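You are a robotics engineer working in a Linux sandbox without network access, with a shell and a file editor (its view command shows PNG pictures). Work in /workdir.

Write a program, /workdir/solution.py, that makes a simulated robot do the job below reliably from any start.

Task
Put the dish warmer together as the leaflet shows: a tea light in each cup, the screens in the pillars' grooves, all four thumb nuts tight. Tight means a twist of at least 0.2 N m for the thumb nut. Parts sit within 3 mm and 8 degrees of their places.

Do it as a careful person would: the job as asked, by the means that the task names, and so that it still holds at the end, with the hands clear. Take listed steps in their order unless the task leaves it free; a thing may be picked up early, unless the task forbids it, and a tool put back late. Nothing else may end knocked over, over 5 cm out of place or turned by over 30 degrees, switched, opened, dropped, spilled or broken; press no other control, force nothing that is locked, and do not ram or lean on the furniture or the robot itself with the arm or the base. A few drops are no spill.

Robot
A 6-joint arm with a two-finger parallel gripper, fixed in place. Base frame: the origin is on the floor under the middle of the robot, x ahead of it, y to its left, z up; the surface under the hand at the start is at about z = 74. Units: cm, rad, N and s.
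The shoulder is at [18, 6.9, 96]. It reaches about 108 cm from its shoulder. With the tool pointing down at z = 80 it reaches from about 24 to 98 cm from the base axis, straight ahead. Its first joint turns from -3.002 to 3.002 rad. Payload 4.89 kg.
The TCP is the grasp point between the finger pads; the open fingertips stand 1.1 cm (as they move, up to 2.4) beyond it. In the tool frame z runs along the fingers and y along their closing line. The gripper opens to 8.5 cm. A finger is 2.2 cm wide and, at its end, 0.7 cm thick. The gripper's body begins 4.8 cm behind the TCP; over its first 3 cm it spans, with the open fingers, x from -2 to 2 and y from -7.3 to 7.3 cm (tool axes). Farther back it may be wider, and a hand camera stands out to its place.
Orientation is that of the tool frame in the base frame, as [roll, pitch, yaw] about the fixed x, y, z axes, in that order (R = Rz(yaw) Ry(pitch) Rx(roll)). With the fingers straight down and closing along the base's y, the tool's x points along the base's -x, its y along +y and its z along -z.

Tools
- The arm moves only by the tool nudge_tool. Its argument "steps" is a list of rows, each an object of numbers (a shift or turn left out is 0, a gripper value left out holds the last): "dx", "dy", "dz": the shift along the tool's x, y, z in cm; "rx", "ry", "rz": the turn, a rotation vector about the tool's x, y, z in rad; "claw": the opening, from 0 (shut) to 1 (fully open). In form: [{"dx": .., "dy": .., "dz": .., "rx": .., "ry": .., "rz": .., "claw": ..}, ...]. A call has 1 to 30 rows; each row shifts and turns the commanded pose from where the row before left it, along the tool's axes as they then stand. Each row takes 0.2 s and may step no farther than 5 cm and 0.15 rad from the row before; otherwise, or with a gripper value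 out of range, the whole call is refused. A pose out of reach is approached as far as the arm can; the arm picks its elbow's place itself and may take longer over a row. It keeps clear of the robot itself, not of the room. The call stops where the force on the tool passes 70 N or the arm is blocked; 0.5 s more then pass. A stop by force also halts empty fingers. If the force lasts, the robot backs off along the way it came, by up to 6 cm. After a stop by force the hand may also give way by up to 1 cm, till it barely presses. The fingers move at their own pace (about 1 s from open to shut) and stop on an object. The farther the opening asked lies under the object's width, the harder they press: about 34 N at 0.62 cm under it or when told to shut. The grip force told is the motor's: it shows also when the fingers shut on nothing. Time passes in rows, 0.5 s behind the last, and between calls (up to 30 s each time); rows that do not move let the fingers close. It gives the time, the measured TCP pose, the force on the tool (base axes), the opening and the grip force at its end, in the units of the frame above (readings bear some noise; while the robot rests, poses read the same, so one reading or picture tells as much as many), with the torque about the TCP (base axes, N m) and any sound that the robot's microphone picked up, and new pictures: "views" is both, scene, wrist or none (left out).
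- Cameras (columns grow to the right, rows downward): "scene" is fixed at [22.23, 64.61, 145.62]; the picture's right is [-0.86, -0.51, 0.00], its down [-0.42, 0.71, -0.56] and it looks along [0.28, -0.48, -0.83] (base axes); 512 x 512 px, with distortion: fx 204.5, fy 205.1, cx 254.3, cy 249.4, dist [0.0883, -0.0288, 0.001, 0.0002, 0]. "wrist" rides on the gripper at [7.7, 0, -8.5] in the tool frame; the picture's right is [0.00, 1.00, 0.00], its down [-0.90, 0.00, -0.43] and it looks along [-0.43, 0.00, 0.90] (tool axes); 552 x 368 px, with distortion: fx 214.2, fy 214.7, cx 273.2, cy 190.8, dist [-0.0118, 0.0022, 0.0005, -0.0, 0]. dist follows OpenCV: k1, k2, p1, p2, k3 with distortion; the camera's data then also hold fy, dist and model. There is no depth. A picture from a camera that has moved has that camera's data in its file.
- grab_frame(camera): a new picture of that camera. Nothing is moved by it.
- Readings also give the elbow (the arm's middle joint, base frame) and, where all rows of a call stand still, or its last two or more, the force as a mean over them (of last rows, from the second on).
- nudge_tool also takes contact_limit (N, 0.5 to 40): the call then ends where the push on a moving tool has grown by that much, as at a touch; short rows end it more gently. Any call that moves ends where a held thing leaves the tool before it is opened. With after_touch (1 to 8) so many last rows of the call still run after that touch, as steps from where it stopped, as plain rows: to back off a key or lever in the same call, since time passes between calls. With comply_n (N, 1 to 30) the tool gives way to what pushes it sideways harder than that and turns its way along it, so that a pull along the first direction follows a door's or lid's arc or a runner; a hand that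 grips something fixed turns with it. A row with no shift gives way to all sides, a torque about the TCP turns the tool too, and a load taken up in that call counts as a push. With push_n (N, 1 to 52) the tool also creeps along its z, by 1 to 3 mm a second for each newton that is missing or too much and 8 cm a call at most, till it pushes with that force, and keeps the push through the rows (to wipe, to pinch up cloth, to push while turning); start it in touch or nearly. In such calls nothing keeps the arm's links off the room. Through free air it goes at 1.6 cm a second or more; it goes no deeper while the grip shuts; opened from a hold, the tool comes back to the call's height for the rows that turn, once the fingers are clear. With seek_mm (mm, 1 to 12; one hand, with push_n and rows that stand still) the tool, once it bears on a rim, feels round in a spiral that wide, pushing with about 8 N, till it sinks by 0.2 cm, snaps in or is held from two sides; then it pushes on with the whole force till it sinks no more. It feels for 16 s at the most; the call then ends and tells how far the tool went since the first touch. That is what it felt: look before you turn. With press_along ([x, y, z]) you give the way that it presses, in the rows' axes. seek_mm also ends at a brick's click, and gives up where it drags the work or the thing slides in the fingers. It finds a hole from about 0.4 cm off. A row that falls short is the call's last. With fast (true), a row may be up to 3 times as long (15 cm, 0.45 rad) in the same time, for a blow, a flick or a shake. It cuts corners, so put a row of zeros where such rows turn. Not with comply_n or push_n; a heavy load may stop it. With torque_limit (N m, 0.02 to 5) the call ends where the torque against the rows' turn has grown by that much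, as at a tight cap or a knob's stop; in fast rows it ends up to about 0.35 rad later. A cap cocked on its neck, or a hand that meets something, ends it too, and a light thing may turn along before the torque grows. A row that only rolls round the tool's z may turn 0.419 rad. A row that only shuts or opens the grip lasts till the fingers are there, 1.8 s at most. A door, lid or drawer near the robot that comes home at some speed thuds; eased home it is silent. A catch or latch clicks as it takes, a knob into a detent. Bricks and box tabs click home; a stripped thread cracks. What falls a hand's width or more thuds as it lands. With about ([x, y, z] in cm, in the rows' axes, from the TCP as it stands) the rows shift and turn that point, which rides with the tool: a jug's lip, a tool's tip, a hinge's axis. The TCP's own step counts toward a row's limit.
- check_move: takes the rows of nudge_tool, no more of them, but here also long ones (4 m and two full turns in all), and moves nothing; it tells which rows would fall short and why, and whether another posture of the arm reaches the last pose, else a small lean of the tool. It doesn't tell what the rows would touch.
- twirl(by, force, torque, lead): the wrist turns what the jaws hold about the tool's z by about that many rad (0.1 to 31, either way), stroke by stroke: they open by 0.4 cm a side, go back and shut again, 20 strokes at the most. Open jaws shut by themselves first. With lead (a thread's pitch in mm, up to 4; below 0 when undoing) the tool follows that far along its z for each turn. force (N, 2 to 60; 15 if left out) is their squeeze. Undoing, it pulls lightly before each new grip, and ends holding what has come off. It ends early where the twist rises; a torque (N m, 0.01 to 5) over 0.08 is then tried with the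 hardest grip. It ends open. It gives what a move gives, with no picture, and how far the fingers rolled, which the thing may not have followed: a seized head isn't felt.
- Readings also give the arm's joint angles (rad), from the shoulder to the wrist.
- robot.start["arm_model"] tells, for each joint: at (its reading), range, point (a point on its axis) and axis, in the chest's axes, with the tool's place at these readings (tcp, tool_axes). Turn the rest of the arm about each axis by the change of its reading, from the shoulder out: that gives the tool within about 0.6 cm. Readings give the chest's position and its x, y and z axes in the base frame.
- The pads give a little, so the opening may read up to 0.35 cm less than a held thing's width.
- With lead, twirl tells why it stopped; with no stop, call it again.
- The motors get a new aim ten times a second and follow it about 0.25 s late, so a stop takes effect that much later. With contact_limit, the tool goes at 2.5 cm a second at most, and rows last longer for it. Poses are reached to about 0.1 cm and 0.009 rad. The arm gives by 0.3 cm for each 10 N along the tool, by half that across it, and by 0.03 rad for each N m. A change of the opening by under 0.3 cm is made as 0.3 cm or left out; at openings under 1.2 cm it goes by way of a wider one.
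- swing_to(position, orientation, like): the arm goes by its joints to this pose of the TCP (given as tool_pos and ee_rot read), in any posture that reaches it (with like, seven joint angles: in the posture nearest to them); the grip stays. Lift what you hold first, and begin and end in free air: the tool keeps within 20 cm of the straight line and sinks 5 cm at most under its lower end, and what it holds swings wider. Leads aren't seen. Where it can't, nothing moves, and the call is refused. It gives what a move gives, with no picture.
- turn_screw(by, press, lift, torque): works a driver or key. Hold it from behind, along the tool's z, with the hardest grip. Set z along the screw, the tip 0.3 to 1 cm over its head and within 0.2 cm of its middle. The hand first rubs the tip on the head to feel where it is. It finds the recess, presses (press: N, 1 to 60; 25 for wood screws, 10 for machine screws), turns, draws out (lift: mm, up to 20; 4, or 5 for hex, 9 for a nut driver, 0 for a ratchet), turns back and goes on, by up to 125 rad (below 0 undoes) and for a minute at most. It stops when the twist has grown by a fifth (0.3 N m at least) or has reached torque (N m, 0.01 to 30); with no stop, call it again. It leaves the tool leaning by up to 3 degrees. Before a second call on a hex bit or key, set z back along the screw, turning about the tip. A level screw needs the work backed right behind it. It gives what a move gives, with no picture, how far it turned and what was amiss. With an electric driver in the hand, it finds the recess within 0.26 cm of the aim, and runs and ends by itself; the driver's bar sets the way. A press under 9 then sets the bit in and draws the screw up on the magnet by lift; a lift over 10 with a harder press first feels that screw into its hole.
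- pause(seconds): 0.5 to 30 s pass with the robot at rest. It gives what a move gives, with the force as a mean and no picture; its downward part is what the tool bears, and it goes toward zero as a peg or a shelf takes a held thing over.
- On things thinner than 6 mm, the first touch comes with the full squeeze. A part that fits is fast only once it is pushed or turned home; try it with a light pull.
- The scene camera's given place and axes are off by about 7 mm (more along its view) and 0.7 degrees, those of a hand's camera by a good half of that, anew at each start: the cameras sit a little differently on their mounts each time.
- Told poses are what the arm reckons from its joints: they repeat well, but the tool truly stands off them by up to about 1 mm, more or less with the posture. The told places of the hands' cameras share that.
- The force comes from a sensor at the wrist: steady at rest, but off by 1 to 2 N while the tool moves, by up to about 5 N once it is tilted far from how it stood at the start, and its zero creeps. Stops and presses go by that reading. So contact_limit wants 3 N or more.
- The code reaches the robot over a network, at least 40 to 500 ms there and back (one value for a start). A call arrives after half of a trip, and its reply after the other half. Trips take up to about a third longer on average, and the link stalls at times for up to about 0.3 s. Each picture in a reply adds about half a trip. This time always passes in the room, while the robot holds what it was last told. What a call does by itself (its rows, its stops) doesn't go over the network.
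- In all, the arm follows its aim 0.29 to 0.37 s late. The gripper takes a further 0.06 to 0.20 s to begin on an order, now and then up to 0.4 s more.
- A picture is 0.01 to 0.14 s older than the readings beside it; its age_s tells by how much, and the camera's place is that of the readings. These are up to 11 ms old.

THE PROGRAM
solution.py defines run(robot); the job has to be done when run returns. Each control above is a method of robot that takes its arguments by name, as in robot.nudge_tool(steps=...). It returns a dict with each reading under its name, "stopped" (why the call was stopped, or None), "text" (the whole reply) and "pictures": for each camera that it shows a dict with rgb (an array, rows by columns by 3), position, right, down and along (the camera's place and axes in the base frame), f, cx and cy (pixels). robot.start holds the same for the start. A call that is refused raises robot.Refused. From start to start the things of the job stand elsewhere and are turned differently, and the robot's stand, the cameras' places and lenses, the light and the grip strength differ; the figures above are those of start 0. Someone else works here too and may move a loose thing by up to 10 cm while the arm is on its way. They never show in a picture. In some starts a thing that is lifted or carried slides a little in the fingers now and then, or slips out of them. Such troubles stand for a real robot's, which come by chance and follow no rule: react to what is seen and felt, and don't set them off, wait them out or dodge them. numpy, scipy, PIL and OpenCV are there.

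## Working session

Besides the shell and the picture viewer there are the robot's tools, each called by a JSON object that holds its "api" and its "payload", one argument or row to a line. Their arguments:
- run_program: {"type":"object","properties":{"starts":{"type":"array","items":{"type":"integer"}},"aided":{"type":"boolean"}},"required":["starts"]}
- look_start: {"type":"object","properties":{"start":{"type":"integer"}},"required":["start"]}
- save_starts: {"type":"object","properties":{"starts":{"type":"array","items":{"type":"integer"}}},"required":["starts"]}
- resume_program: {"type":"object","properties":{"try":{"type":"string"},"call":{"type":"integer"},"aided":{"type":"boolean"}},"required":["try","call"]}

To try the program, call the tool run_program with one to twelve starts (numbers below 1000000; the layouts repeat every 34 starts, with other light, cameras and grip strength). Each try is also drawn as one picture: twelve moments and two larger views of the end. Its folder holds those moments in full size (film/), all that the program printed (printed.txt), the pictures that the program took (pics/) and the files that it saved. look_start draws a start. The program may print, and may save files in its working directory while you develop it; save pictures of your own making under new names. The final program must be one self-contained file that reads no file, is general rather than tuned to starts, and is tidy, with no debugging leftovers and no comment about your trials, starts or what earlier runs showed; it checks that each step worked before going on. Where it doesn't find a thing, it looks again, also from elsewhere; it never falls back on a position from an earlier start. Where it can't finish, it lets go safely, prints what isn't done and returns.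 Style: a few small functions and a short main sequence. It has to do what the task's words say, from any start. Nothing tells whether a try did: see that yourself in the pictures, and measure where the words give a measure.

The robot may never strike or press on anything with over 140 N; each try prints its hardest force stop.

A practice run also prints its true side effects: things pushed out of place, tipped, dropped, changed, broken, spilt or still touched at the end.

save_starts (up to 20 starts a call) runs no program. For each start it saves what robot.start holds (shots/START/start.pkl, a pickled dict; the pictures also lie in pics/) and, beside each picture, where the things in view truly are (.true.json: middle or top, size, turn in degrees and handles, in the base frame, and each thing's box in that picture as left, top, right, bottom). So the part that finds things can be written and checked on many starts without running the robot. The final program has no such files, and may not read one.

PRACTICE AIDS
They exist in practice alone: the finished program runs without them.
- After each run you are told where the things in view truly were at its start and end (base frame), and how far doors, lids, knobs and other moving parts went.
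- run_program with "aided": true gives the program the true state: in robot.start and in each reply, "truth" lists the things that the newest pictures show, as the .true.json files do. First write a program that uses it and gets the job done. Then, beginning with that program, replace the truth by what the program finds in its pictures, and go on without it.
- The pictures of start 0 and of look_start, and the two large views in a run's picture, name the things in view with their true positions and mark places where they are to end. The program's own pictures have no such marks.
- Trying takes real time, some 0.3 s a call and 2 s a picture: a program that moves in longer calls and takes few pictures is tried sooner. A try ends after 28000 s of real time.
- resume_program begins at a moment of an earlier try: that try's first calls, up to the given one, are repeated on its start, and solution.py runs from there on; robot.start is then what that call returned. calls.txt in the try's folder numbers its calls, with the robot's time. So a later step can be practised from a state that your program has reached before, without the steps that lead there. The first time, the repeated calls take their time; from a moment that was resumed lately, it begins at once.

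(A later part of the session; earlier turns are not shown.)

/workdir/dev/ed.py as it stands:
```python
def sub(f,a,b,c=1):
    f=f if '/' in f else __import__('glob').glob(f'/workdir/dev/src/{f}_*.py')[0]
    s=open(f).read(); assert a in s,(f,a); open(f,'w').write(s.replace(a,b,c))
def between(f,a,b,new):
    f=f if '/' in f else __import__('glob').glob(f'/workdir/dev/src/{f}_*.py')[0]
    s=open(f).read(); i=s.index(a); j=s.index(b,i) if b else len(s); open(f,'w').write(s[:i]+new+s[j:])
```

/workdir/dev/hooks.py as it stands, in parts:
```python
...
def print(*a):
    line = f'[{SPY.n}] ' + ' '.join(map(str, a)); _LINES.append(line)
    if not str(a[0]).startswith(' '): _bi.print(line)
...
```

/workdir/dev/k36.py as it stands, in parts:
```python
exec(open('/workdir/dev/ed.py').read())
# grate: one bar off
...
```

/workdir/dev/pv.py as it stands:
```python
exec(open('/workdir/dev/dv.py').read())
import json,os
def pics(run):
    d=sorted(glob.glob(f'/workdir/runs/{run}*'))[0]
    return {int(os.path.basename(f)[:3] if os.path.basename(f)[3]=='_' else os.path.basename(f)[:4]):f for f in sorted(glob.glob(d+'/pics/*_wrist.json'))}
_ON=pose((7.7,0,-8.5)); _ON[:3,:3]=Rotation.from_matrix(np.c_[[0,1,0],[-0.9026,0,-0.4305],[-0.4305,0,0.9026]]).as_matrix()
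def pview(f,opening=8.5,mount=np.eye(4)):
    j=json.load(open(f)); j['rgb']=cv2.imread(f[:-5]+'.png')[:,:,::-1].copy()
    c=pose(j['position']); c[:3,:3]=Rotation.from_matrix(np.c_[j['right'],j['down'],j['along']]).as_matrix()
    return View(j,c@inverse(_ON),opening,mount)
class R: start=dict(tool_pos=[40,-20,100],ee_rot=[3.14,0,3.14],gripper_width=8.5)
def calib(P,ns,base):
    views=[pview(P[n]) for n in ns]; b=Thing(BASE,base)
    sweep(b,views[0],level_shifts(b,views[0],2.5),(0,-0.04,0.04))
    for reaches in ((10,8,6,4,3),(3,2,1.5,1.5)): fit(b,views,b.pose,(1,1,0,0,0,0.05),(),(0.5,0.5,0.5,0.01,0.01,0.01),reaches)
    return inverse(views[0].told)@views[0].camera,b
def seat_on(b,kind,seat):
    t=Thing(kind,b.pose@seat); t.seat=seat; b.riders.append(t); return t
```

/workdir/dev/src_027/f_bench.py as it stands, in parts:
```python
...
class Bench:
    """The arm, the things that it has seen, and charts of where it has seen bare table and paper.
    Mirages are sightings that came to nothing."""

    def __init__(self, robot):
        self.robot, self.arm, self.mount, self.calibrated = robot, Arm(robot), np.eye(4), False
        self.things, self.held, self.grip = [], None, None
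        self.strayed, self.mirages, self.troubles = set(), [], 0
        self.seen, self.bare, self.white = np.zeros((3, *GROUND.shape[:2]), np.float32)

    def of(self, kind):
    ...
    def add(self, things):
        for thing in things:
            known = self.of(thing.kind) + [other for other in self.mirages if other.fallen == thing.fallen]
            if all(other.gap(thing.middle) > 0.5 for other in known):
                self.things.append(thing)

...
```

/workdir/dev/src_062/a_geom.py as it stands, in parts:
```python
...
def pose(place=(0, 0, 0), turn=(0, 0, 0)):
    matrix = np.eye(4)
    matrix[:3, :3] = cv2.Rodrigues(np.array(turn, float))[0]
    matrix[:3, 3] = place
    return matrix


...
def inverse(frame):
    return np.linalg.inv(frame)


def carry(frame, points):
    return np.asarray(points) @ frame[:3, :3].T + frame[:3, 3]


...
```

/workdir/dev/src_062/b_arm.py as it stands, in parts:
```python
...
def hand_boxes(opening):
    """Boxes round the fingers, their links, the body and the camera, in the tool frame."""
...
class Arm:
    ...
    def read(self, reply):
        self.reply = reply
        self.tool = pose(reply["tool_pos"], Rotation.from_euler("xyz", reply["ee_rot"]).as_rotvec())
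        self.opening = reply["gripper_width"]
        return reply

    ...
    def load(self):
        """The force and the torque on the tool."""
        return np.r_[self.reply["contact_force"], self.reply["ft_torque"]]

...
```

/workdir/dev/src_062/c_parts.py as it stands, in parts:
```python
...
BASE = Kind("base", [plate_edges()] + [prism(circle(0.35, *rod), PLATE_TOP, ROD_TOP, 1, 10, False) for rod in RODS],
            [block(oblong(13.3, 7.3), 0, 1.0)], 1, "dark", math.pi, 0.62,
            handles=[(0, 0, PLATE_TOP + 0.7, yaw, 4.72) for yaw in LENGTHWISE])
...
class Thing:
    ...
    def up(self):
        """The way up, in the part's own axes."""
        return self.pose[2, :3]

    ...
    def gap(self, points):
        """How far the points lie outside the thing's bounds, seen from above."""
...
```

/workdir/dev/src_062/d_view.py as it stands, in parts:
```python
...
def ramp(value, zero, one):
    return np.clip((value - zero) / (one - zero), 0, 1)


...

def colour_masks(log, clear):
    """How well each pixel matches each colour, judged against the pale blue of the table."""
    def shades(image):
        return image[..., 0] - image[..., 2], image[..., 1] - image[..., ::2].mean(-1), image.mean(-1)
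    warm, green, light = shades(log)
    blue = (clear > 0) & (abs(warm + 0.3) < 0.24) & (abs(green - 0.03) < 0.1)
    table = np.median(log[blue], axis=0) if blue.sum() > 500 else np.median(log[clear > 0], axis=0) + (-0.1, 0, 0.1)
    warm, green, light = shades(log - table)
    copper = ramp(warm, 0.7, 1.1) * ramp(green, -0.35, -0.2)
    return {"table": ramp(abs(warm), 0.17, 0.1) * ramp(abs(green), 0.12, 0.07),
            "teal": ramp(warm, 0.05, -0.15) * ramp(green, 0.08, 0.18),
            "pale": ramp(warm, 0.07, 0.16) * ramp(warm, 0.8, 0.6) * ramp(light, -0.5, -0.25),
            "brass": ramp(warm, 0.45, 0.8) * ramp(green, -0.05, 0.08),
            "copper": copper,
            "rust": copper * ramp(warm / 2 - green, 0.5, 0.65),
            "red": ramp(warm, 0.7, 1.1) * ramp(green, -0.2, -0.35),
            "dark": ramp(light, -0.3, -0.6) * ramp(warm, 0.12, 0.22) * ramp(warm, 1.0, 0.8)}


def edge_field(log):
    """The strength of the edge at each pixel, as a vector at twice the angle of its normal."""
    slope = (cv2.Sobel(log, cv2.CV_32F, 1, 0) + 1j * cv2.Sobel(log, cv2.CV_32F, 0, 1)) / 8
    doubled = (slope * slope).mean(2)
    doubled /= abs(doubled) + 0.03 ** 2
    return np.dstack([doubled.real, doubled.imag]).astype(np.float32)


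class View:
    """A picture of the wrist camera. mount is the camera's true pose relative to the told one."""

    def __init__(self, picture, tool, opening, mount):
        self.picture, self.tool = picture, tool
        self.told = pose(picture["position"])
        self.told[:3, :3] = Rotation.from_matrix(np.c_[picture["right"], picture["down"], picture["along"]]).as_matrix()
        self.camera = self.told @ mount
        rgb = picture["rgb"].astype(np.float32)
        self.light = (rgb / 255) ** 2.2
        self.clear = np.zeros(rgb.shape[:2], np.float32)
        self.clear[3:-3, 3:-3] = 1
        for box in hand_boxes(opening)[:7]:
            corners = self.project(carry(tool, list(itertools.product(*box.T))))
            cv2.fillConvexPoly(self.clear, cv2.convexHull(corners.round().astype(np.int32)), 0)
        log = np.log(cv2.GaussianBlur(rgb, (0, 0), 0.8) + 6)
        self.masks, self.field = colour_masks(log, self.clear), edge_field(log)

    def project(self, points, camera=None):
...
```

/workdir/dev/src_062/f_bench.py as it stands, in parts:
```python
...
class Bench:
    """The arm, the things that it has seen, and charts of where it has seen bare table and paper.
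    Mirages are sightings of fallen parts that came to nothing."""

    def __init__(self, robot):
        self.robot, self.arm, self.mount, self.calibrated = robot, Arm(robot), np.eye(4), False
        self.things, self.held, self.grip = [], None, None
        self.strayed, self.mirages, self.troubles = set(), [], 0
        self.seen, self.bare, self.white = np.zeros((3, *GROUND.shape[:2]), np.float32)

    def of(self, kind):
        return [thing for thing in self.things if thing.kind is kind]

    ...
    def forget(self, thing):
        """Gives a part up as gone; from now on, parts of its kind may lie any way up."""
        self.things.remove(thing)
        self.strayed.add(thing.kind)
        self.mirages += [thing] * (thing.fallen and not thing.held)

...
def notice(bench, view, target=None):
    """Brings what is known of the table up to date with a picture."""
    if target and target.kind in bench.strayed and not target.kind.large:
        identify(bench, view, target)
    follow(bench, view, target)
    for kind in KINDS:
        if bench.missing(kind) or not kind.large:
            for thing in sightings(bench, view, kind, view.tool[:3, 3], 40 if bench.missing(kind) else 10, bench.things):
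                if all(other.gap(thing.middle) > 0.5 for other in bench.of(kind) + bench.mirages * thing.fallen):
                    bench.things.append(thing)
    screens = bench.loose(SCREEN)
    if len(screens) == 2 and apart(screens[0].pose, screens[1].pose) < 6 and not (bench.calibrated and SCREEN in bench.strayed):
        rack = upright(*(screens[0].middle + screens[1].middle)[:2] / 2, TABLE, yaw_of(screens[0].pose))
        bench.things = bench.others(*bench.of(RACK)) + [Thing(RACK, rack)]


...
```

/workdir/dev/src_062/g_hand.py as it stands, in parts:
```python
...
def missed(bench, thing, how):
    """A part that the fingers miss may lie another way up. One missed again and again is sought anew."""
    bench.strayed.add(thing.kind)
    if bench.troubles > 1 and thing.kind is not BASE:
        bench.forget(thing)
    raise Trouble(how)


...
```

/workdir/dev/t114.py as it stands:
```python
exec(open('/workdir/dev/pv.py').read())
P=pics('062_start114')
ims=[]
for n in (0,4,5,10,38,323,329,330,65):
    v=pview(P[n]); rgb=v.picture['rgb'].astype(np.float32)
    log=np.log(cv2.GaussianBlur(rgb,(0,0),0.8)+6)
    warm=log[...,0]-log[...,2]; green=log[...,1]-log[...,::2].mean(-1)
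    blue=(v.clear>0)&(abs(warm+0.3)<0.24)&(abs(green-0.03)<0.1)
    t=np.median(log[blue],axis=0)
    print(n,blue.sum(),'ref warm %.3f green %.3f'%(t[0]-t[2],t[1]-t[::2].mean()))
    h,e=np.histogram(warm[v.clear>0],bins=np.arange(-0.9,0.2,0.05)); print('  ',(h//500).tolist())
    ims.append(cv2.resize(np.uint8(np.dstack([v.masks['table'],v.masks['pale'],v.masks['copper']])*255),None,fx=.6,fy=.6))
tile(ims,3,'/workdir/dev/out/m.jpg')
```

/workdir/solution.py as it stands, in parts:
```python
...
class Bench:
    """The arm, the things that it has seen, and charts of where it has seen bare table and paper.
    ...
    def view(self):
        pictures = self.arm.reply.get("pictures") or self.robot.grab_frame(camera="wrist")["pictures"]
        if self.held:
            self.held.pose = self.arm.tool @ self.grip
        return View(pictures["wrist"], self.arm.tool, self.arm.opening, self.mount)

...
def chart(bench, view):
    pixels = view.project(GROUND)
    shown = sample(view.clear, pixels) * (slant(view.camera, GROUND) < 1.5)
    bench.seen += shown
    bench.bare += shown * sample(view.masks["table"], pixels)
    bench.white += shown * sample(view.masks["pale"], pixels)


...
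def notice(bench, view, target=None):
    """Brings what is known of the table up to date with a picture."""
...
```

View /workdir/dev/out/m.jpg

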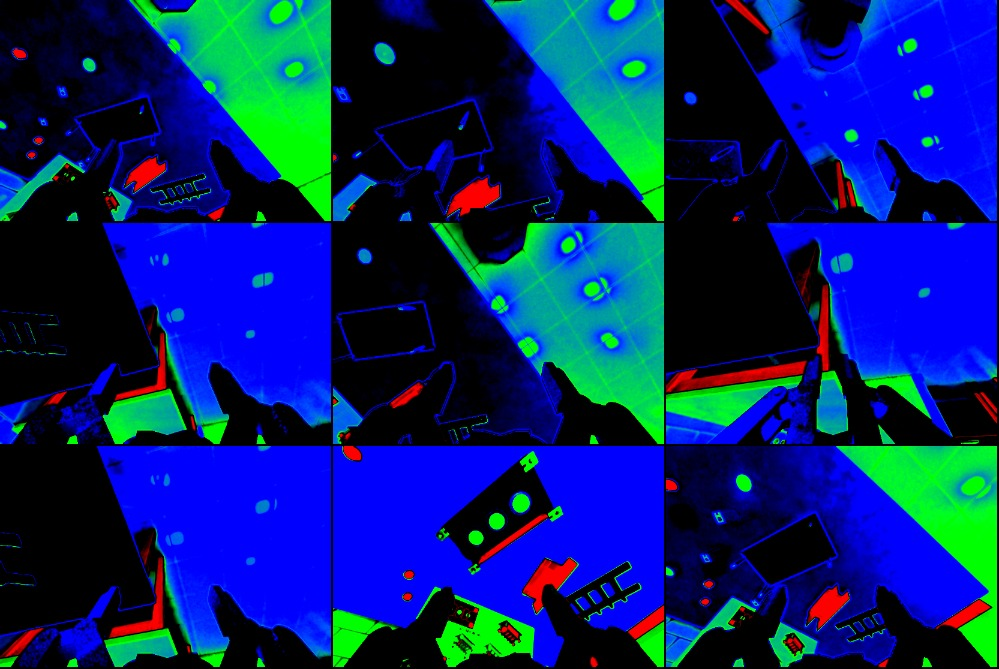

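```bash
cd /workdir && nproc && cat > dev/tref.py <<'EOF'
exec(open('/workdir/dev/pv.py').read())
from multiprocessing import Pool
def refs(f):
    j=json.load(open(f)); rgb=cv2.imread(f[:-5]+'.png')[:,:,::-1].astype(np.float32)
    c=pose(j['position']); c[:3,:3]=Rotation.from_matrix(np.c_[j['right'],j['down'],j['along']]).as_matrix()
    v=View.__new__(View); v.picture=j; v.camera=c; tool=c@inverse(_ON)
    clear=np.zeros(rgb.shape[:2],np.float32); clear[3:-3,3:-3]=1
    for box in hand_boxes(8.5)[:7]:
        corners=v.project(carry(tool,list(itertools.product(*box.T))))
        cv2.fillConvexPoly(clear,cv2.convexHull(corners.round().astype(np.int32)),0)
    log=np.log(cv2.GaussianBlur(rgb,(0,0),0.8)+6)
    warm=log[...,0]-log[...,2]; green=log[...,1]-log[...,::2].mean(-1)
    blue=(clear>0)&(abs(warm+0.3)<0.24)&(abs(green-0.03)<0.1)
    def sh(t): return [t[0]-t[2],t[1]-t[::2].mean(),t.mean()]
    if blue.sum()<=500: return f,[np.nan]*3,[np.nan]*3,0,None
    old=np.median(log[blue],axis=0)
    b2=blue&(warm<np.percentile(warm[blue],10)+0.13)
    new=np.median(log[b2],axis=0)
    h=np.histogram(warm[(clear>0)&(abs(green-0.03)<0.15)],bins=np.arange(-0.8,0.21,0.025))[0]
    return f,sh(old),sh(new),blue.sum(),h
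if __name__=='__main__':
    files=[]
    seen=set()
    for d in sorted(glob.glob('/workdir/runs/*'))[::-1]:
        s=d.split('start')[-1]
        fs=sorted(glob.glob(d+'/pics/*_wrist.json'))
        if s in seen or len(fs)<40: continue
        seen.add(s); files+=fs[:14]+fs[14::16]
    files+=glob.glob('/workdir/shots/*/pics/*_wrist.json')
    files=[f for f in files if 'true' not in f]
    print(len(seen),len(files))
    with Pool(4) as p: R=p.map(refs,files,chunksize=20)
    pickle.dump(R,open('/workdir/dev/out/refs.pkl','wb'))
EOF
time python dev/tref.py && python - <<'EOF'
import pickle,numpy as np,collections
R=pickle.load(open('/workdir/dev/out/refs.pkl','rb'))
G=collections.defaultdict(list)
for r in R: G[r[0].split('/')[2][0]+r[0].split('/')[3]].append(r)
for k,v in sorted(G.items()):
    if k[0]=='s': continue
    o=np.array([r[1] for r in v]); n=np.array([r[2] for r in v])
    print(k,len(v),'old warm %.2f..%.2f'%(np.nanmin(o[:,0]),np.nanmax(o[:,0])),'new %.2f..%.2f'%(np.nanmin(n[:,0]),np.nanmax(n[:,0])),'green %.2f'%np.nanmedian(n[:,1]),'maxdiff %.2f %.2f'%(np.nanmax(abs(o-n)[:,0]),np.nanmax(abs(o-n)[:,2])), 'nan' if np.isnan(o).any() else '')
EOF
```

```text
2
85 2088
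r022_start0 29 old warm -0.23..-0.19 new -0.23..-0.19 green 0.03 maxdiff 0.00 0.01 
r022_start12 21 old warm -0.15..-0.13 new -0.15..-0.13 green 0.03 maxdiff 0.00 0.00 
r028_start47 28 old warm -0.12..-0.09 new -0.12..-0.09 green 0.02 maxdiff 0.00 0.00 
r028_start48 42 old warm -0.20..-0.18 new -0.20..-0.18 green 0.04 maxdiff 0.00 0.00 
r028_start50 26 old warm -0.18..-0.14 new -0.18..-0.14 green 0.03 maxdiff 0.00 0.00 
r028_start51 22 old warm -0.25..-0.22 new -0.25..-0.22 green 0.03 maxdiff 0.00 0.01 
r028_start52 28 old warm -0.29..-0.25 new -0.29..-0.26 green 0.03 maxdiff 0.01 0.04 
r028_start53 23 old warm -0.26..-0.24 new -0.26..-0.24 green 0.04 maxdiff 0.00 0.01 
r028_start54 22 old warm -0.22..-0.17 new -0.22..-0.18 green 0.03 maxdiff 0.00 0.01 
r028_start55 22 old warm -0.21..-0.18 new -0.21..-0.18 green 0.04 maxdiff 0.00 0.00 
r028_start56 23 old warm -0.20..-0.18 new -0.20..-0.18 green 0.04 maxdiff 0.00 0.00 
r032_start49 24 old warm -0.17..-0.16 new -0.17..-0.16 green 0.04 maxdiff 0.00 0.00 
r033_start3 23 old warm -0.15..-0.13 new -0.15..-0.13 green 0.04 maxdiff 0.00 0.00 
r033_start7 23 old warm -0.27..-0.24 new -0.27..-0.24 green 0.03 maxdiff 0.01 0.02 
r037_start6 18 old warm -0.24..-0.21 new -0.24..-0.21 green 0.04 maxdiff 0.00 0.01 
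r041_start10 42 old warm -0.20..-0.17 new -0.20..-0.17 green 0.03 maxdiff 0.00 0.00 
r041_start11 49 old warm -0.17..-0.15 new -0.17..-0.15 green 0.04 maxdiff 0.00 0.00 
r041_start8 26 old warm -0.23..-0.20 new -0.23..-0.20 green 0.01 maxdiff 0.00 0.01 
r041_start9 35 old warm -0.23..-0.20 new -0.23..-0.20 green 0.03 maxdiff 0.00 0.02 
r043_start4 28 old warm -0.14..-0.12 new -0.14..-0.12 green 0.02 maxdiff 0.00 0.00 
r044_start57 22 old warm -0.13..-0.12 new -0.13..-0.12 green 0.05 maxdiff 0.00 0.00 
r044_start58 26 old warm -0.22..-0.18 new -0.22..-0.18 green 0.04 maxdiff 0.01 0.03 
r044_start59 22 old warm -0.26..-0.23 new -0.26..-0.23 green 0.04 maxdiff 0.00 0.01 
r044_start60 24 old warm -0.15..-0.13 new -0.15..-0.13 green 0.06 maxdiff 0.00 0.00 
r044_start61 22 old warm -0.20..-0.17 new -0.20..-0.17 green 0.05 maxdiff 0.00 0.00 
r044_start62 21 old warm -0.24..-0.22 new -0.24..-0.22 green 0.05 maxdiff 0.00 0.01 
r044_start63 22 old warm -0.23..-0.20 new -0.23..-0.20 green 0.05 maxdiff 0.00 0.00 
r044_start64 22 old warm -0.23..-0.19 new -0.23..-0.19 green 0.03 maxdiff 0.00 0.01 
r044_start65 23 old warm -0.21..-0.18 new -0.21..-0.18 green 0.04 maxdiff 0.00 0.00 
r044_start66 22 old warm -0.29..-0.26 new -0.29..-0.26 green 0.04 maxdiff 0.01 0.02 
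r045_start67 24 old warm -0.26..-0.22 new -0.26..-0.23 green 0.03 maxdiff 0.00 0.01 
r045_start68 22 old warm -0.23..-0.21 new -0.23..-0.21 green 0.03 maxdiff 0.00 0.01 
r045_start69 22 old warm -0.17..-0.14 new -0.17..-0.14 green 0.04 maxdiff 0.00 0.00 
r045_start70 23 old warm -0.24..-0.22 new -0.24..-0.22 green 0.04 maxdiff 0.00 0.03 
r045_start71 24 old warm -0.13..-0.10 new -0.13..-0.10 green 0.04 maxdiff 0.00 0.00 
r045_start72 23 old warm -0.27..-0.24 new -0.27..-0.24 green 0.03 maxdiff 0.00 0.01 
r045_start73 23 old warm -0.25..-0.22 new -0.25..-0.22 green 0.04 maxdiff 0.00 0.01 
r045_start74 23 old warm -0.21..-0.18 new -0.21..-0.18 green 0.03 maxdiff 0.00 0.01 
r045_start91 22 old warm -0.18..-0.17 new -0.18..-0.17 green 0.05 maxdiff 0.00 0.00 
r045_start96 22 old warm -0.16..-0.14 new -0.16..-0.14 green 0.03 maxdiff 0.00 0.00 
r046_start75 22 old warm -0.14..-0.10 new -0.14..-0.10 green 0.03 maxdiff 0.00 0.00 
r046_start78 22 old warm -0.22..-0.19 new -0.22..-0.19 green 0.04 maxdiff 0.00 0.01 
r046_start79 22 old warm -0.27..-0.25 new -0.27..-0.25 green 0.04 maxdiff 0.01 0.01 
r046_start80 29 old warm -0.10..-0.08 new -0.10..-0.08 green 0.03 maxdiff 0.00 0.00 
r046_start81 23 old warm -0.18..-0.16 new -0.18..-0.16 green 0.04 maxdiff 0.00 0.00 
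r046_start82 22 old warm -0.23..-0.20 new -0.23..-0.20 green 0.03 maxdiff 0.00 0.01 
r046_start84 48 old warm -0.18..-0.15 new -0.18..-0.15 green 0.04 maxdiff 0.00 0.00 
r047_start76 21 old warm -0.22..-0.20 new -0.22..-0.20 green 0.04 maxdiff 0.00 0.00 
r047_start83 23 old warm -0.26..-0.24 new -0.26..-0.24 green 0.02 maxdiff 0.00 0.01 
r053_start1 18 old warm -0.21..-0.17 new -0.21..-0.17 green 0.04 maxdiff 0.00 0.01 
r053_start2 18 old warm -0.17..-0.15 new -0.17..-0.15 green 0.03 maxdiff 0.00 0.00 
r053_start5 17 old warm -0.19..-0.18 new -0.19..-0.18 green 0.04 maxdiff 0.00 0.00 
r054_start85 24 old warm -0.22..-0.19 new -0.22..-0.19 green 0.04 maxdiff 0.00 0.01 
r054_start87 24 old warm -0.14..-0.12 new -0.14..-0.12 green 0.02 maxdiff 0.00 0.00 
r054_start89 23 old warm -0.27..-0.24 new -0.27..-0.24 green 0.04 maxdiff 0.00 0.01 
r054_start90 23 old warm -0.21..-0.18 new -0.21..-0.19 green 0.03 maxdiff 0.00 0.00 
r054_start92 23 old warm -0.25..-0.22 new -0.25..-0.22 green 0.03 maxdiff 0.00 0.01 
r054_start93 23 old warm -0.21..-0.19 new -0.21..-0.19 green 0.03 maxdiff 0.00 0.00 
r054_start94 26 old warm -0.27..-0.24 new -0.27..-0.24 green 0.03 maxdiff 0.01 0.01 
r054_start95 22 old warm -0.19..-0.17 new -0.19..-0.17 green 0.03 maxdiff 0.00 0.00 
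r057_start21 18 old warm -0.24..-0.21 new -0.24..-0.21 green 0.02 maxdiff 0.00 0.01 
r057_start24 24 old warm -0.22..-0.19 new -0.22..-0.19 green 0.03 maxdiff 0.00 0.00 
r057_start77 25 old warm -0.14..-0.12 new -0.14..-0.12 green 0.03 maxdiff 0.00 0.00 
r057_start86 19 old warm -0.35..-0.25 new -0.36..-0.33 green 0.05 maxdiff 0.10 0.06 
r057_start88 21 old warm -0.24..-0.21 new -0.24..-0.22 green 0.04 maxdiff 0.00 0.01 
r058_start100 24 old warm -0.22..-0.19 new -0.22..-0.19 green 0.04 maxdiff 0.00 0.00 
r058_start101 22 old warm -0.22..-0.20 new -0.22..-0.20 green 0.05 maxdiff 0.00 0.01 
r058_start102 25 old warm -0.13..-0.11 new -0.13..-0.11 green 0.03 maxdiff 0.00 0.00 
r058_start103 22 old warm -0.23..-0.21 new -0.23..-0.21 green 0.04 maxdiff 0.00 0.01 
r058_start104 25 old warm -0.20..-0.17 new -0.20..-0.17 green 0.03 maxdiff 0.00 0.00 
r058_start105 23 old warm -0.29..-0.26 new -0.29..-0.26 green 0.03 maxdiff 0.00 0.02 
r058_start106 22 old warm -0.32..-0.28 new -0.33..-0.30 green 0.04 maxdiff 0.02 0.04 
r058_start97 22 old warm -0.20..-0.18 new -0.20..-0.18 green 0.04 maxdiff 0.00 0.00 
r058_start98 22 old warm -0.30..-0.27 new -0.30..-0.27 green 0.03 maxdiff 0.01 0.03 
r059_start99 21 old warm -0.17..-0.15 new -0.17..-0.15 green 0.03 maxdiff 0.00 0.00 
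r062_start107 23 old warm -0.22..-0.19 new -0.22..-0.18 green 0.07 maxdiff 0.01 0.02 
r062_start108 22 old warm -0.17..-0.15 new -0.17..-0.15 green 0.04 maxdiff 0.00 0.00 
r062_start109 23 old warm -0.22..-0.19 new -0.22..-0.19 green 0.04 maxdiff 0.00 0.00 
r062_start110 24 old warm -0.21..-0.19 new -0.21..-0.19 green 0.03 maxdiff 0.00 0.00 
r062_start111 24 old warm -0.25..-0.23 new -0.25..-0.23 green 0.04 maxdiff 0.00 0.03 
r062_start112 25 old warm -0.24..-0.21 new -0.24..-0.21 green 0.04 maxdiff 0.00 0.01 
r062_start113 22 old warm -0.22..-0.20 new -0.22..-0.20 green 0.04 maxdiff 0.00 0.01 
r062_start114 28 old warm -0.45..-0.12 new -0.46..-0.12 green -0.05 maxdiff 0.28 0.18 
r062_start115 24 old warm -0.16..-0.13 new -0.16..-0.13 green 0.03 maxdiff 0.00 0.00 
r062_start116 23 old warm -0.20..-0.18 new -0.20..-0.18 green 0.03 maxdiff 0.00 0.00 
real	0m27.474s
user	0m45.283s
sys	0m7.525s
```

```bash
cd /workdir && cat > dev/tref2.py <<'EOF'
import pickle,numpy as np,cv2,glob,collections
R=pickle.load(open('/workdir/dev/out/refs.pkl','rb'))
G=collections.defaultdict(list)
for r in R: G['/'.join(r[0].split('/')[:4])].append(r)
def shades(i): return i[...,0]-i[...,2], i[...,1]-i[...,::2].mean(-1), i.mean(-1)
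rows=[]
for d,v in sorted(G.items()):
    f=sorted(glob.glob(d+'/pics/*_wrist.png'))[0]
    ref=np.nanmedian([r[2] for r in v],axis=0)
    log=np.log(cv2.GaussianBlur(cv2.imread(f)[:,:,::-1].astype(np.float32),(0,0),0.8)+6)
    warm,green,light=shades(log)
    bright=light>np.median(light)-0.3
    w=warm[bright]; lo,hi=np.percentile(w,(5,25))
    t=np.median(log[bright&(warm>=lo)&(warm<=hi)],axis=0); s=np.array(shades(t))
    share=((abs(warm-ref[0])<0.09)&(abs(green-ref[1])<0.07))[bright].mean()
    rows.append((d,share,*(s-ref)))
A=np.array([r[1:] for r in rows]); print(len(A)); print(A.min(0).round(3),A.max(0).round(3),np.median(A,axis=0).round(3))
for r in sorted(rows,key=lambda r:r[1])[:6]: print(r[0],np.round(r[1:],3))
EOF
python dev/tref2.py; grep -n "View(" dev/*.py dev/src/*.py | cut -c1-140; cat dev/ed.py
```

```text
119
[ 0.377 -0.02  -0.001 -0.227] [0.914 0.003 0.008 0.109] [ 0.627 -0.007  0.002 -0.028]
/workdir/runs/062_start115 [0.377 0.001 0.002 0.066]
/workdir/runs/044_start58 [ 0.433 -0.001  0.001  0.045]
/workdir/runs/062_start108 [ 0.433 -0.008  0.     0.044]
/workdir/runs/062_start116 [ 0.443 -0.008  0.001  0.062]
/workdir/runs/028_start55 [ 0.445 -0.002 -0.001  0.109]
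/workdir/shots/27 [ 0.457 -0.004  0.     0.019]
dev/c1.py:12:        v=View(s['pictures'][cam]); F=feat(cv2.GaussianBlur(v.rgb,(0,0),0.7))
dev/dv.py:10:    p=dict(e['pic'],rgb=cv2.imdecode(e['png'],1)); v=View(p,toolof(e['state']),e['state']['gripper_width'],mount); v.e=e; retur
dev/m7.py:7:    o=pickle.load(open(f'runs/004_start0/{n}.pkl','rb')); return View(o[1]['pictures']['wrist'],toolof(o[0]),o[0]['gripper_width
dev/m8.py:7:    o=pickle.load(open(f'runs/004_start0/{n}.pkl','rb')); return View(o[1]['pictures']['wrist'],toolof(o[0]),o[0]['gripper_width
dev/pv.py:10:    return View(j,c@inverse(_ON),opening,mount)
dev/room.py:5:    s=pickle.load(open(f'shots/{i}/start.pkl','rb')); v=View(s['pictures']['scene'])
dev/vis0.py:24:    o = pickle.load(open(f,'rb')); v = View(o[1]['pictures']['wrist']); v.o=o[0]; return v
dev/src/f_bench.py:79:        return View(pictures["wrist"], self.arm.tool, self.arm.opening, self.mount)
def sub(f,a,b,c=1):
    f=f if '/' in f else __import__('glob').glob(f'/workdir/dev/src/{f}_*.py')[0]
    s=open(f).read(); assert a in s,(f,a); open(f,'w').write(s.replace(a,b,c))
def between(f,a,b,new):
    f=f if '/' in f else __import__('glob').glob(f'/workdir/dev/src/{f}_*.py')[0]
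    s=open(f).read(); i=s.index(a); j=s.index(b,i) if b else len(s); open(f,'w').write(s[:i]+new+s[j:])
```

```bash
cd /workdir && cat > dev/e63.py <<'EOF'
exec(open('/workdir/dev/ed.py').read())
between('d','def colour_masks(','    copper = ramp(','''def log_colours(picture):
    return np.log(cv2.GaussianBlur(picture["rgb"].astype(np.float32), (0, 0), 0.8) + 6)


def shades(log):
    """How warm, how green and how light a colour is."""
    return log[..., 0] - log[..., 2], log[..., 1] - log[..., ::2].mean(-1), log.mean(-1)


def table_colour(picture):
    """The table's colour for this camera and light: that of the bluest quarter of all that is bright."""
    log = log_colours(picture)
    warm, _, light = shades(log)
    bright = light > np.median(light) - 0.3
    return np.median(log[bright & (warm <= np.percentile(warm[bright], 25))], axis=0)


def colour_masks(log, clear, table):
    """How well each pixel matches each colour, judged against the table as this picture shows it."""
    warm, green, _ = shades(log - table)
    alike = (clear > 0) & (abs(warm) < 0.15) & (abs(green) < 0.1)
    warm, green, light = shades(log - (np.median(log[alike], axis=0) if alike.sum() > 500 else table))
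''')
sub('d','''mount is the camera's true pose relative to the told one."""

    def __init__(self, picture, tool, opening, mount):''','''mount is the camera's true pose relative to the told one,
    and table is the table's colour."""

    def __init__(self, picture, tool, opening, mount, table):''')
sub('d','''        rgb = picture["rgb"].astype(np.float32)
        self.light = (rgb / 255) ** 2.2
        self.clear = np.zeros(rgb.shape[:2], np.float32)''','''        self.light = (picture["rgb"].astype(np.float32) / 255) ** 2.2
        self.clear = np.zeros(self.light.shape[:2], np.float32)''')
sub('d','''        log = np.log(cv2.GaussianBlur(rgb, (0, 0), 0.8) + 6)
        self.masks, self.field = colour_masks(log, self.clear), edge_field(log)''','''        log = log_colours(picture)
        self.masks, self.field = colour_masks(log, self.clear, table), edge_field(log)''')
sub('f','Mirages are sightings of fallen parts that came to nothing.','Mirages are sightings that came to nothing.')
sub('f','''        self.things, self.held, self.grip = [], None, None
''','''        self.colour = table_colour(robot.start["pictures"]["wrist"])
        self.things, self.held, self.grip = [], None, None
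''')
sub('f','self.arm.opening, self.mount)','self.arm.opening, self.mount, self.colour)')
sub('f','''                if all(other.gap(thing.middle) > 0.5 for other in bench.of(kind) + bench.mirages * thing.fallen):
''','''                mirages = [other for other in bench.mirages if other.fallen == thing.fallen]
                if all(other.gap(thing.middle) > 0.5 for other in bench.of(kind) + mirages):
''')
sub('g','''    """A part that the fingers miss may lie another way up. One missed again and again is sought anew."""
    bench.strayed.add(thing.kind)
    if bench.troubles > 1 and thing.kind is not BASE:
        bench.forget(thing)
''','''    """A part that the fingers miss may lie another way up. One missed again and again is sought anew,
    and in the end elsewhere."""
    bench.strayed.add(thing.kind)
    if bench.troubles > 1 and thing.kind is not BASE:
        bench.forget(thing)
        bench.mirages += [thing] * (bench.troubles > 3)
''')
sub('/workdir/dev/pv.py','return View(j,c@inverse(_ON),opening,mount)',"first=sorted(glob.glob(os.path.dirname(f)+'/*_wrist.png'))[0]\n    return View(j,c@inverse(_ON),opening,mount,table_colour({'rgb':cv2.imread(first)[:,:,::-1].copy()}))")
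EOF
python dev/e63.py && diff <(cat dev/src_062/*.py) <(cat dev/src/*.py) | head -100
cat > dev/tref3.py <<'EOF'
exec(open('/workdir/dev/pv.py').read())
from multiprocessing import Pool
import collections
ns={}
for _f in sorted(glob.glob('/workdir/dev/src_062/*.py')): exec(open(_f).read(),ns)
def one(f):
    v=pview(f); old=ns['colour_masks'](log_colours(v.picture),v.clear)
    return f,max(float((abs(old[k]-v.masks[k])*v.clear).mean()) for k in old)
if __name__=='__main__':
    fs=[r[0] for r in pickle.load(open('/workdir/dev/out/refs.pkl','rb'))]
    with Pool(2) as p: R=p.map(one,fs,chunksize=20)
    G=collections.defaultdict(float)
    for f,d in R: k=f.split('/')[3]; G[k]=max(G[k],d)
    print(np.percentile([d for f,d in R],(50,90,99)))
    print(sorted(((round(d,3),k) for k,d in G.items()),reverse=True)[:10])
EOF
time python dev/tref3.py; sed -i '/^    rgb=/d' dev/t114.py; python dev/t114.py >/dev/null
```

```text
474,481c474,495
< def colour_masks(log, clear):
<     """How well each pixel matches each colour, judged against the pale blue of the table."""
<     def shades(image):
<         return image[..., 0] - image[..., 2], image[..., 1] - image[..., ::2].mean(-1), image.mean(-1)
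<     warm, green, light = shades(log)
<     blue = (clear > 0) & (abs(warm + 0.3) < 0.24) & (abs(green - 0.03) < 0.1)
<     table = np.median(log[blue], axis=0) if blue.sum() > 500 else np.median(log[clear > 0], axis=0) + (-0.1, 0, 0.1)
<     warm, green, light = shades(log - table)
---
> def log_colours(picture):
>     return np.log(cv2.GaussianBlur(picture["rgb"].astype(np.float32), (0, 0), 0.8) + 6)
> 
> 
> def shades(log):
>     """How warm, how green and how light a colour is."""
>     return log[..., 0] - log[..., 2], log[..., 1] - log[..., ::2].mean(-1), log.mean(-1)
> 
> 
> def table_colour(picture):
>     """The table's colour for this camera and light: that of the bluest quarter of all that is bright."""
>     log = log_colours(picture)
>     warm, _, light = shades(log)
>     bright = light > np.median(light) - 0.3
>     return np.median(log[bright & (warm <= np.percentile(warm[bright], 25))], axis=0)
> 
> 
> def colour_masks(log, clear, table):
>     """How well each pixel matches each colour, judged against the table as this picture shows it."""
>     warm, green, _ = shades(log - table)
>     alike = (clear > 0) & (abs(warm) < 0.15) & (abs(green) < 0.1)
>     warm, green, light = shades(log - (np.median(log[alike], axis=0) if alike.sum() > 500 else table))
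502c516,517
<     """A picture of the wrist camera. mount is the camera's true pose relative to the told one."""
---
>     """A picture of the wrist camera. mount is the camera's true pose relative to the told one,
>     and table is the table's colour."""
504c519
<     def __init__(self, picture, tool, opening, mount):
---
>     def __init__(self, picture, tool, opening, mount, table):
509,511c524,525
<         rgb = picture["rgb"].astype(np.float32)
<         self.light = (rgb / 255) ** 2.2
<         self.clear = np.zeros(rgb.shape[:2], np.float32)
---
>         self.light = (picture["rgb"].astype(np.float32) / 255) ** 2.2
>         self.clear = np.zeros(self.light.shape[:2], np.float32)
516,517c530,531
<         log = np.log(cv2.GaussianBlur(rgb, (0, 0), 0.8) + 6)
<         self.masks, self.field = colour_masks(log, self.clear), edge_field(log)
---
>         log = log_colours(picture)
>         self.masks, self.field = colour_masks(log, self.clear, table), edge_field(log)
763c777
<     Mirages are sightings of fallen parts that came to nothing."""
---
>     Mirages are sightings that came to nothing."""
766a781
>         self.colour = table_colour(robot.start["pictures"]["wrist"])
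824c839
<         return View(pictures["wrist"], self.arm.tool, self.arm.opening, self.mount)
---
>         return View(pictures["wrist"], self.arm.tool, self.arm.opening, self.mount, self.colour)
949c964,965
<                 if all(other.gap(thing.middle) > 0.5 for other in bench.of(kind) + bench.mirages * thing.fallen):
---
>                 mirages = [other for other in bench.mirages if other.fallen == thing.fallen]
>                 if all(other.gap(thing.middle) > 0.5 for other in bench.of(kind) + mirages):
1135c1151,1152
<     """A part that the fingers miss may lie another way up. One missed again and again is sought anew."""
---
>     """A part that the fingers miss may lie another way up. One missed again and again is sought anew,
>     and in the end elsewhere."""
1138a1156
>         bench.mirages += [thing] * (bench.troubles > 3)
[0.    0.001 0.105]
[(0.719, '062_start114'), (0.062, '057_start86'), (0.05, '032_start49'), (0.024, '046_start80'), (0.024, '045_start71'), (0.011, '044_start57'), (0.009, '058_start102'), (0.009, '054_start87'), (0.004, '057_start77'), (0.003, '058_start106')]
real	1m34.443s
user	2m46.190s
sys	0m20.389s
```

View /workdir/dev/out/m.jpg

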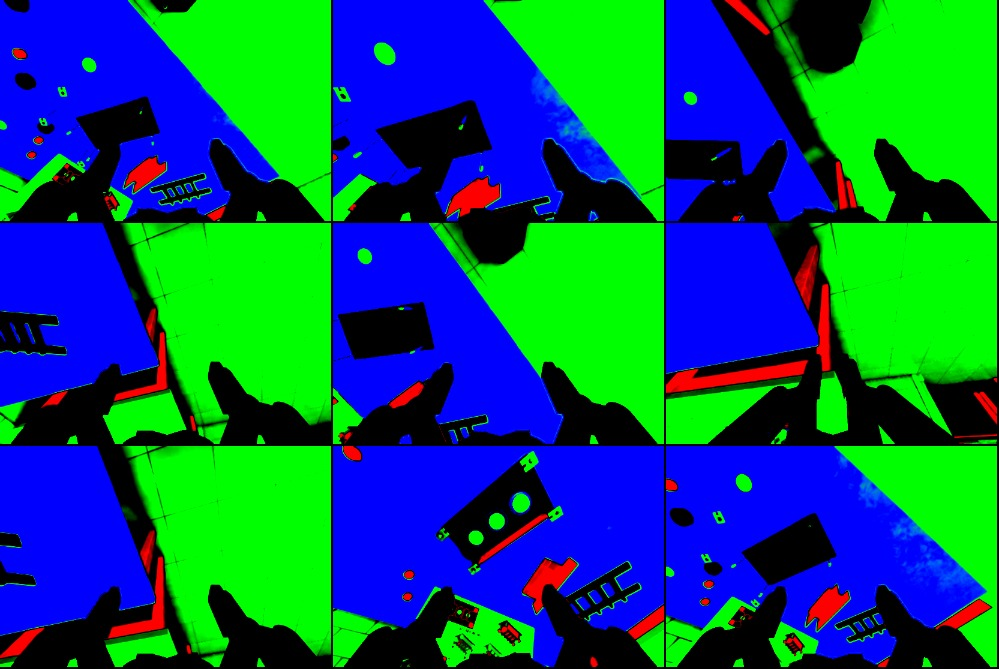

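```bash
cd /workdir && cp -r dev/src dev/src_063 && cat dev/src/*.py > solution.py && python - <<'EOF'
import ast,pickle,importlib.util,sys
sys.dont_write_bytecode=True
src=open('solution.py').read(); ast.parse(src)
spec=importlib.util.spec_from_file_location('s','solution.py'); m=importlib.util.module_from_spec(spec); spec.loader.exec_module(m)
class R: pass
for i in (0,5,27):
    r=R(); r.start=pickle.load(open(f'shots/{i}/start.pkl','rb'))
    b=m.Bench(r); v=b.view(); m.chart(b,v); m.notice(b,v)
    print(i,b.colour.round(2),[t.kind.name for t in b.things])
EOF
python -m pyflakes solution.py 2>&1 | head; wc -l solution.py
```

```text
0 [4.87 5.02 5.1 ] ['cup', 'cup', 'thumb nut', 'thumb nut', 'pillar', 'tea light']
5 [5.12 5.25 5.31] ['base', 'screen', 'screen', 'thumb nut', 'pillar', 'pillar', 'tea light', 'tea light', 'rack']
27 [5.18 5.32 5.38] []
python3.13: No module named pyflakes
1926 solution.py
```

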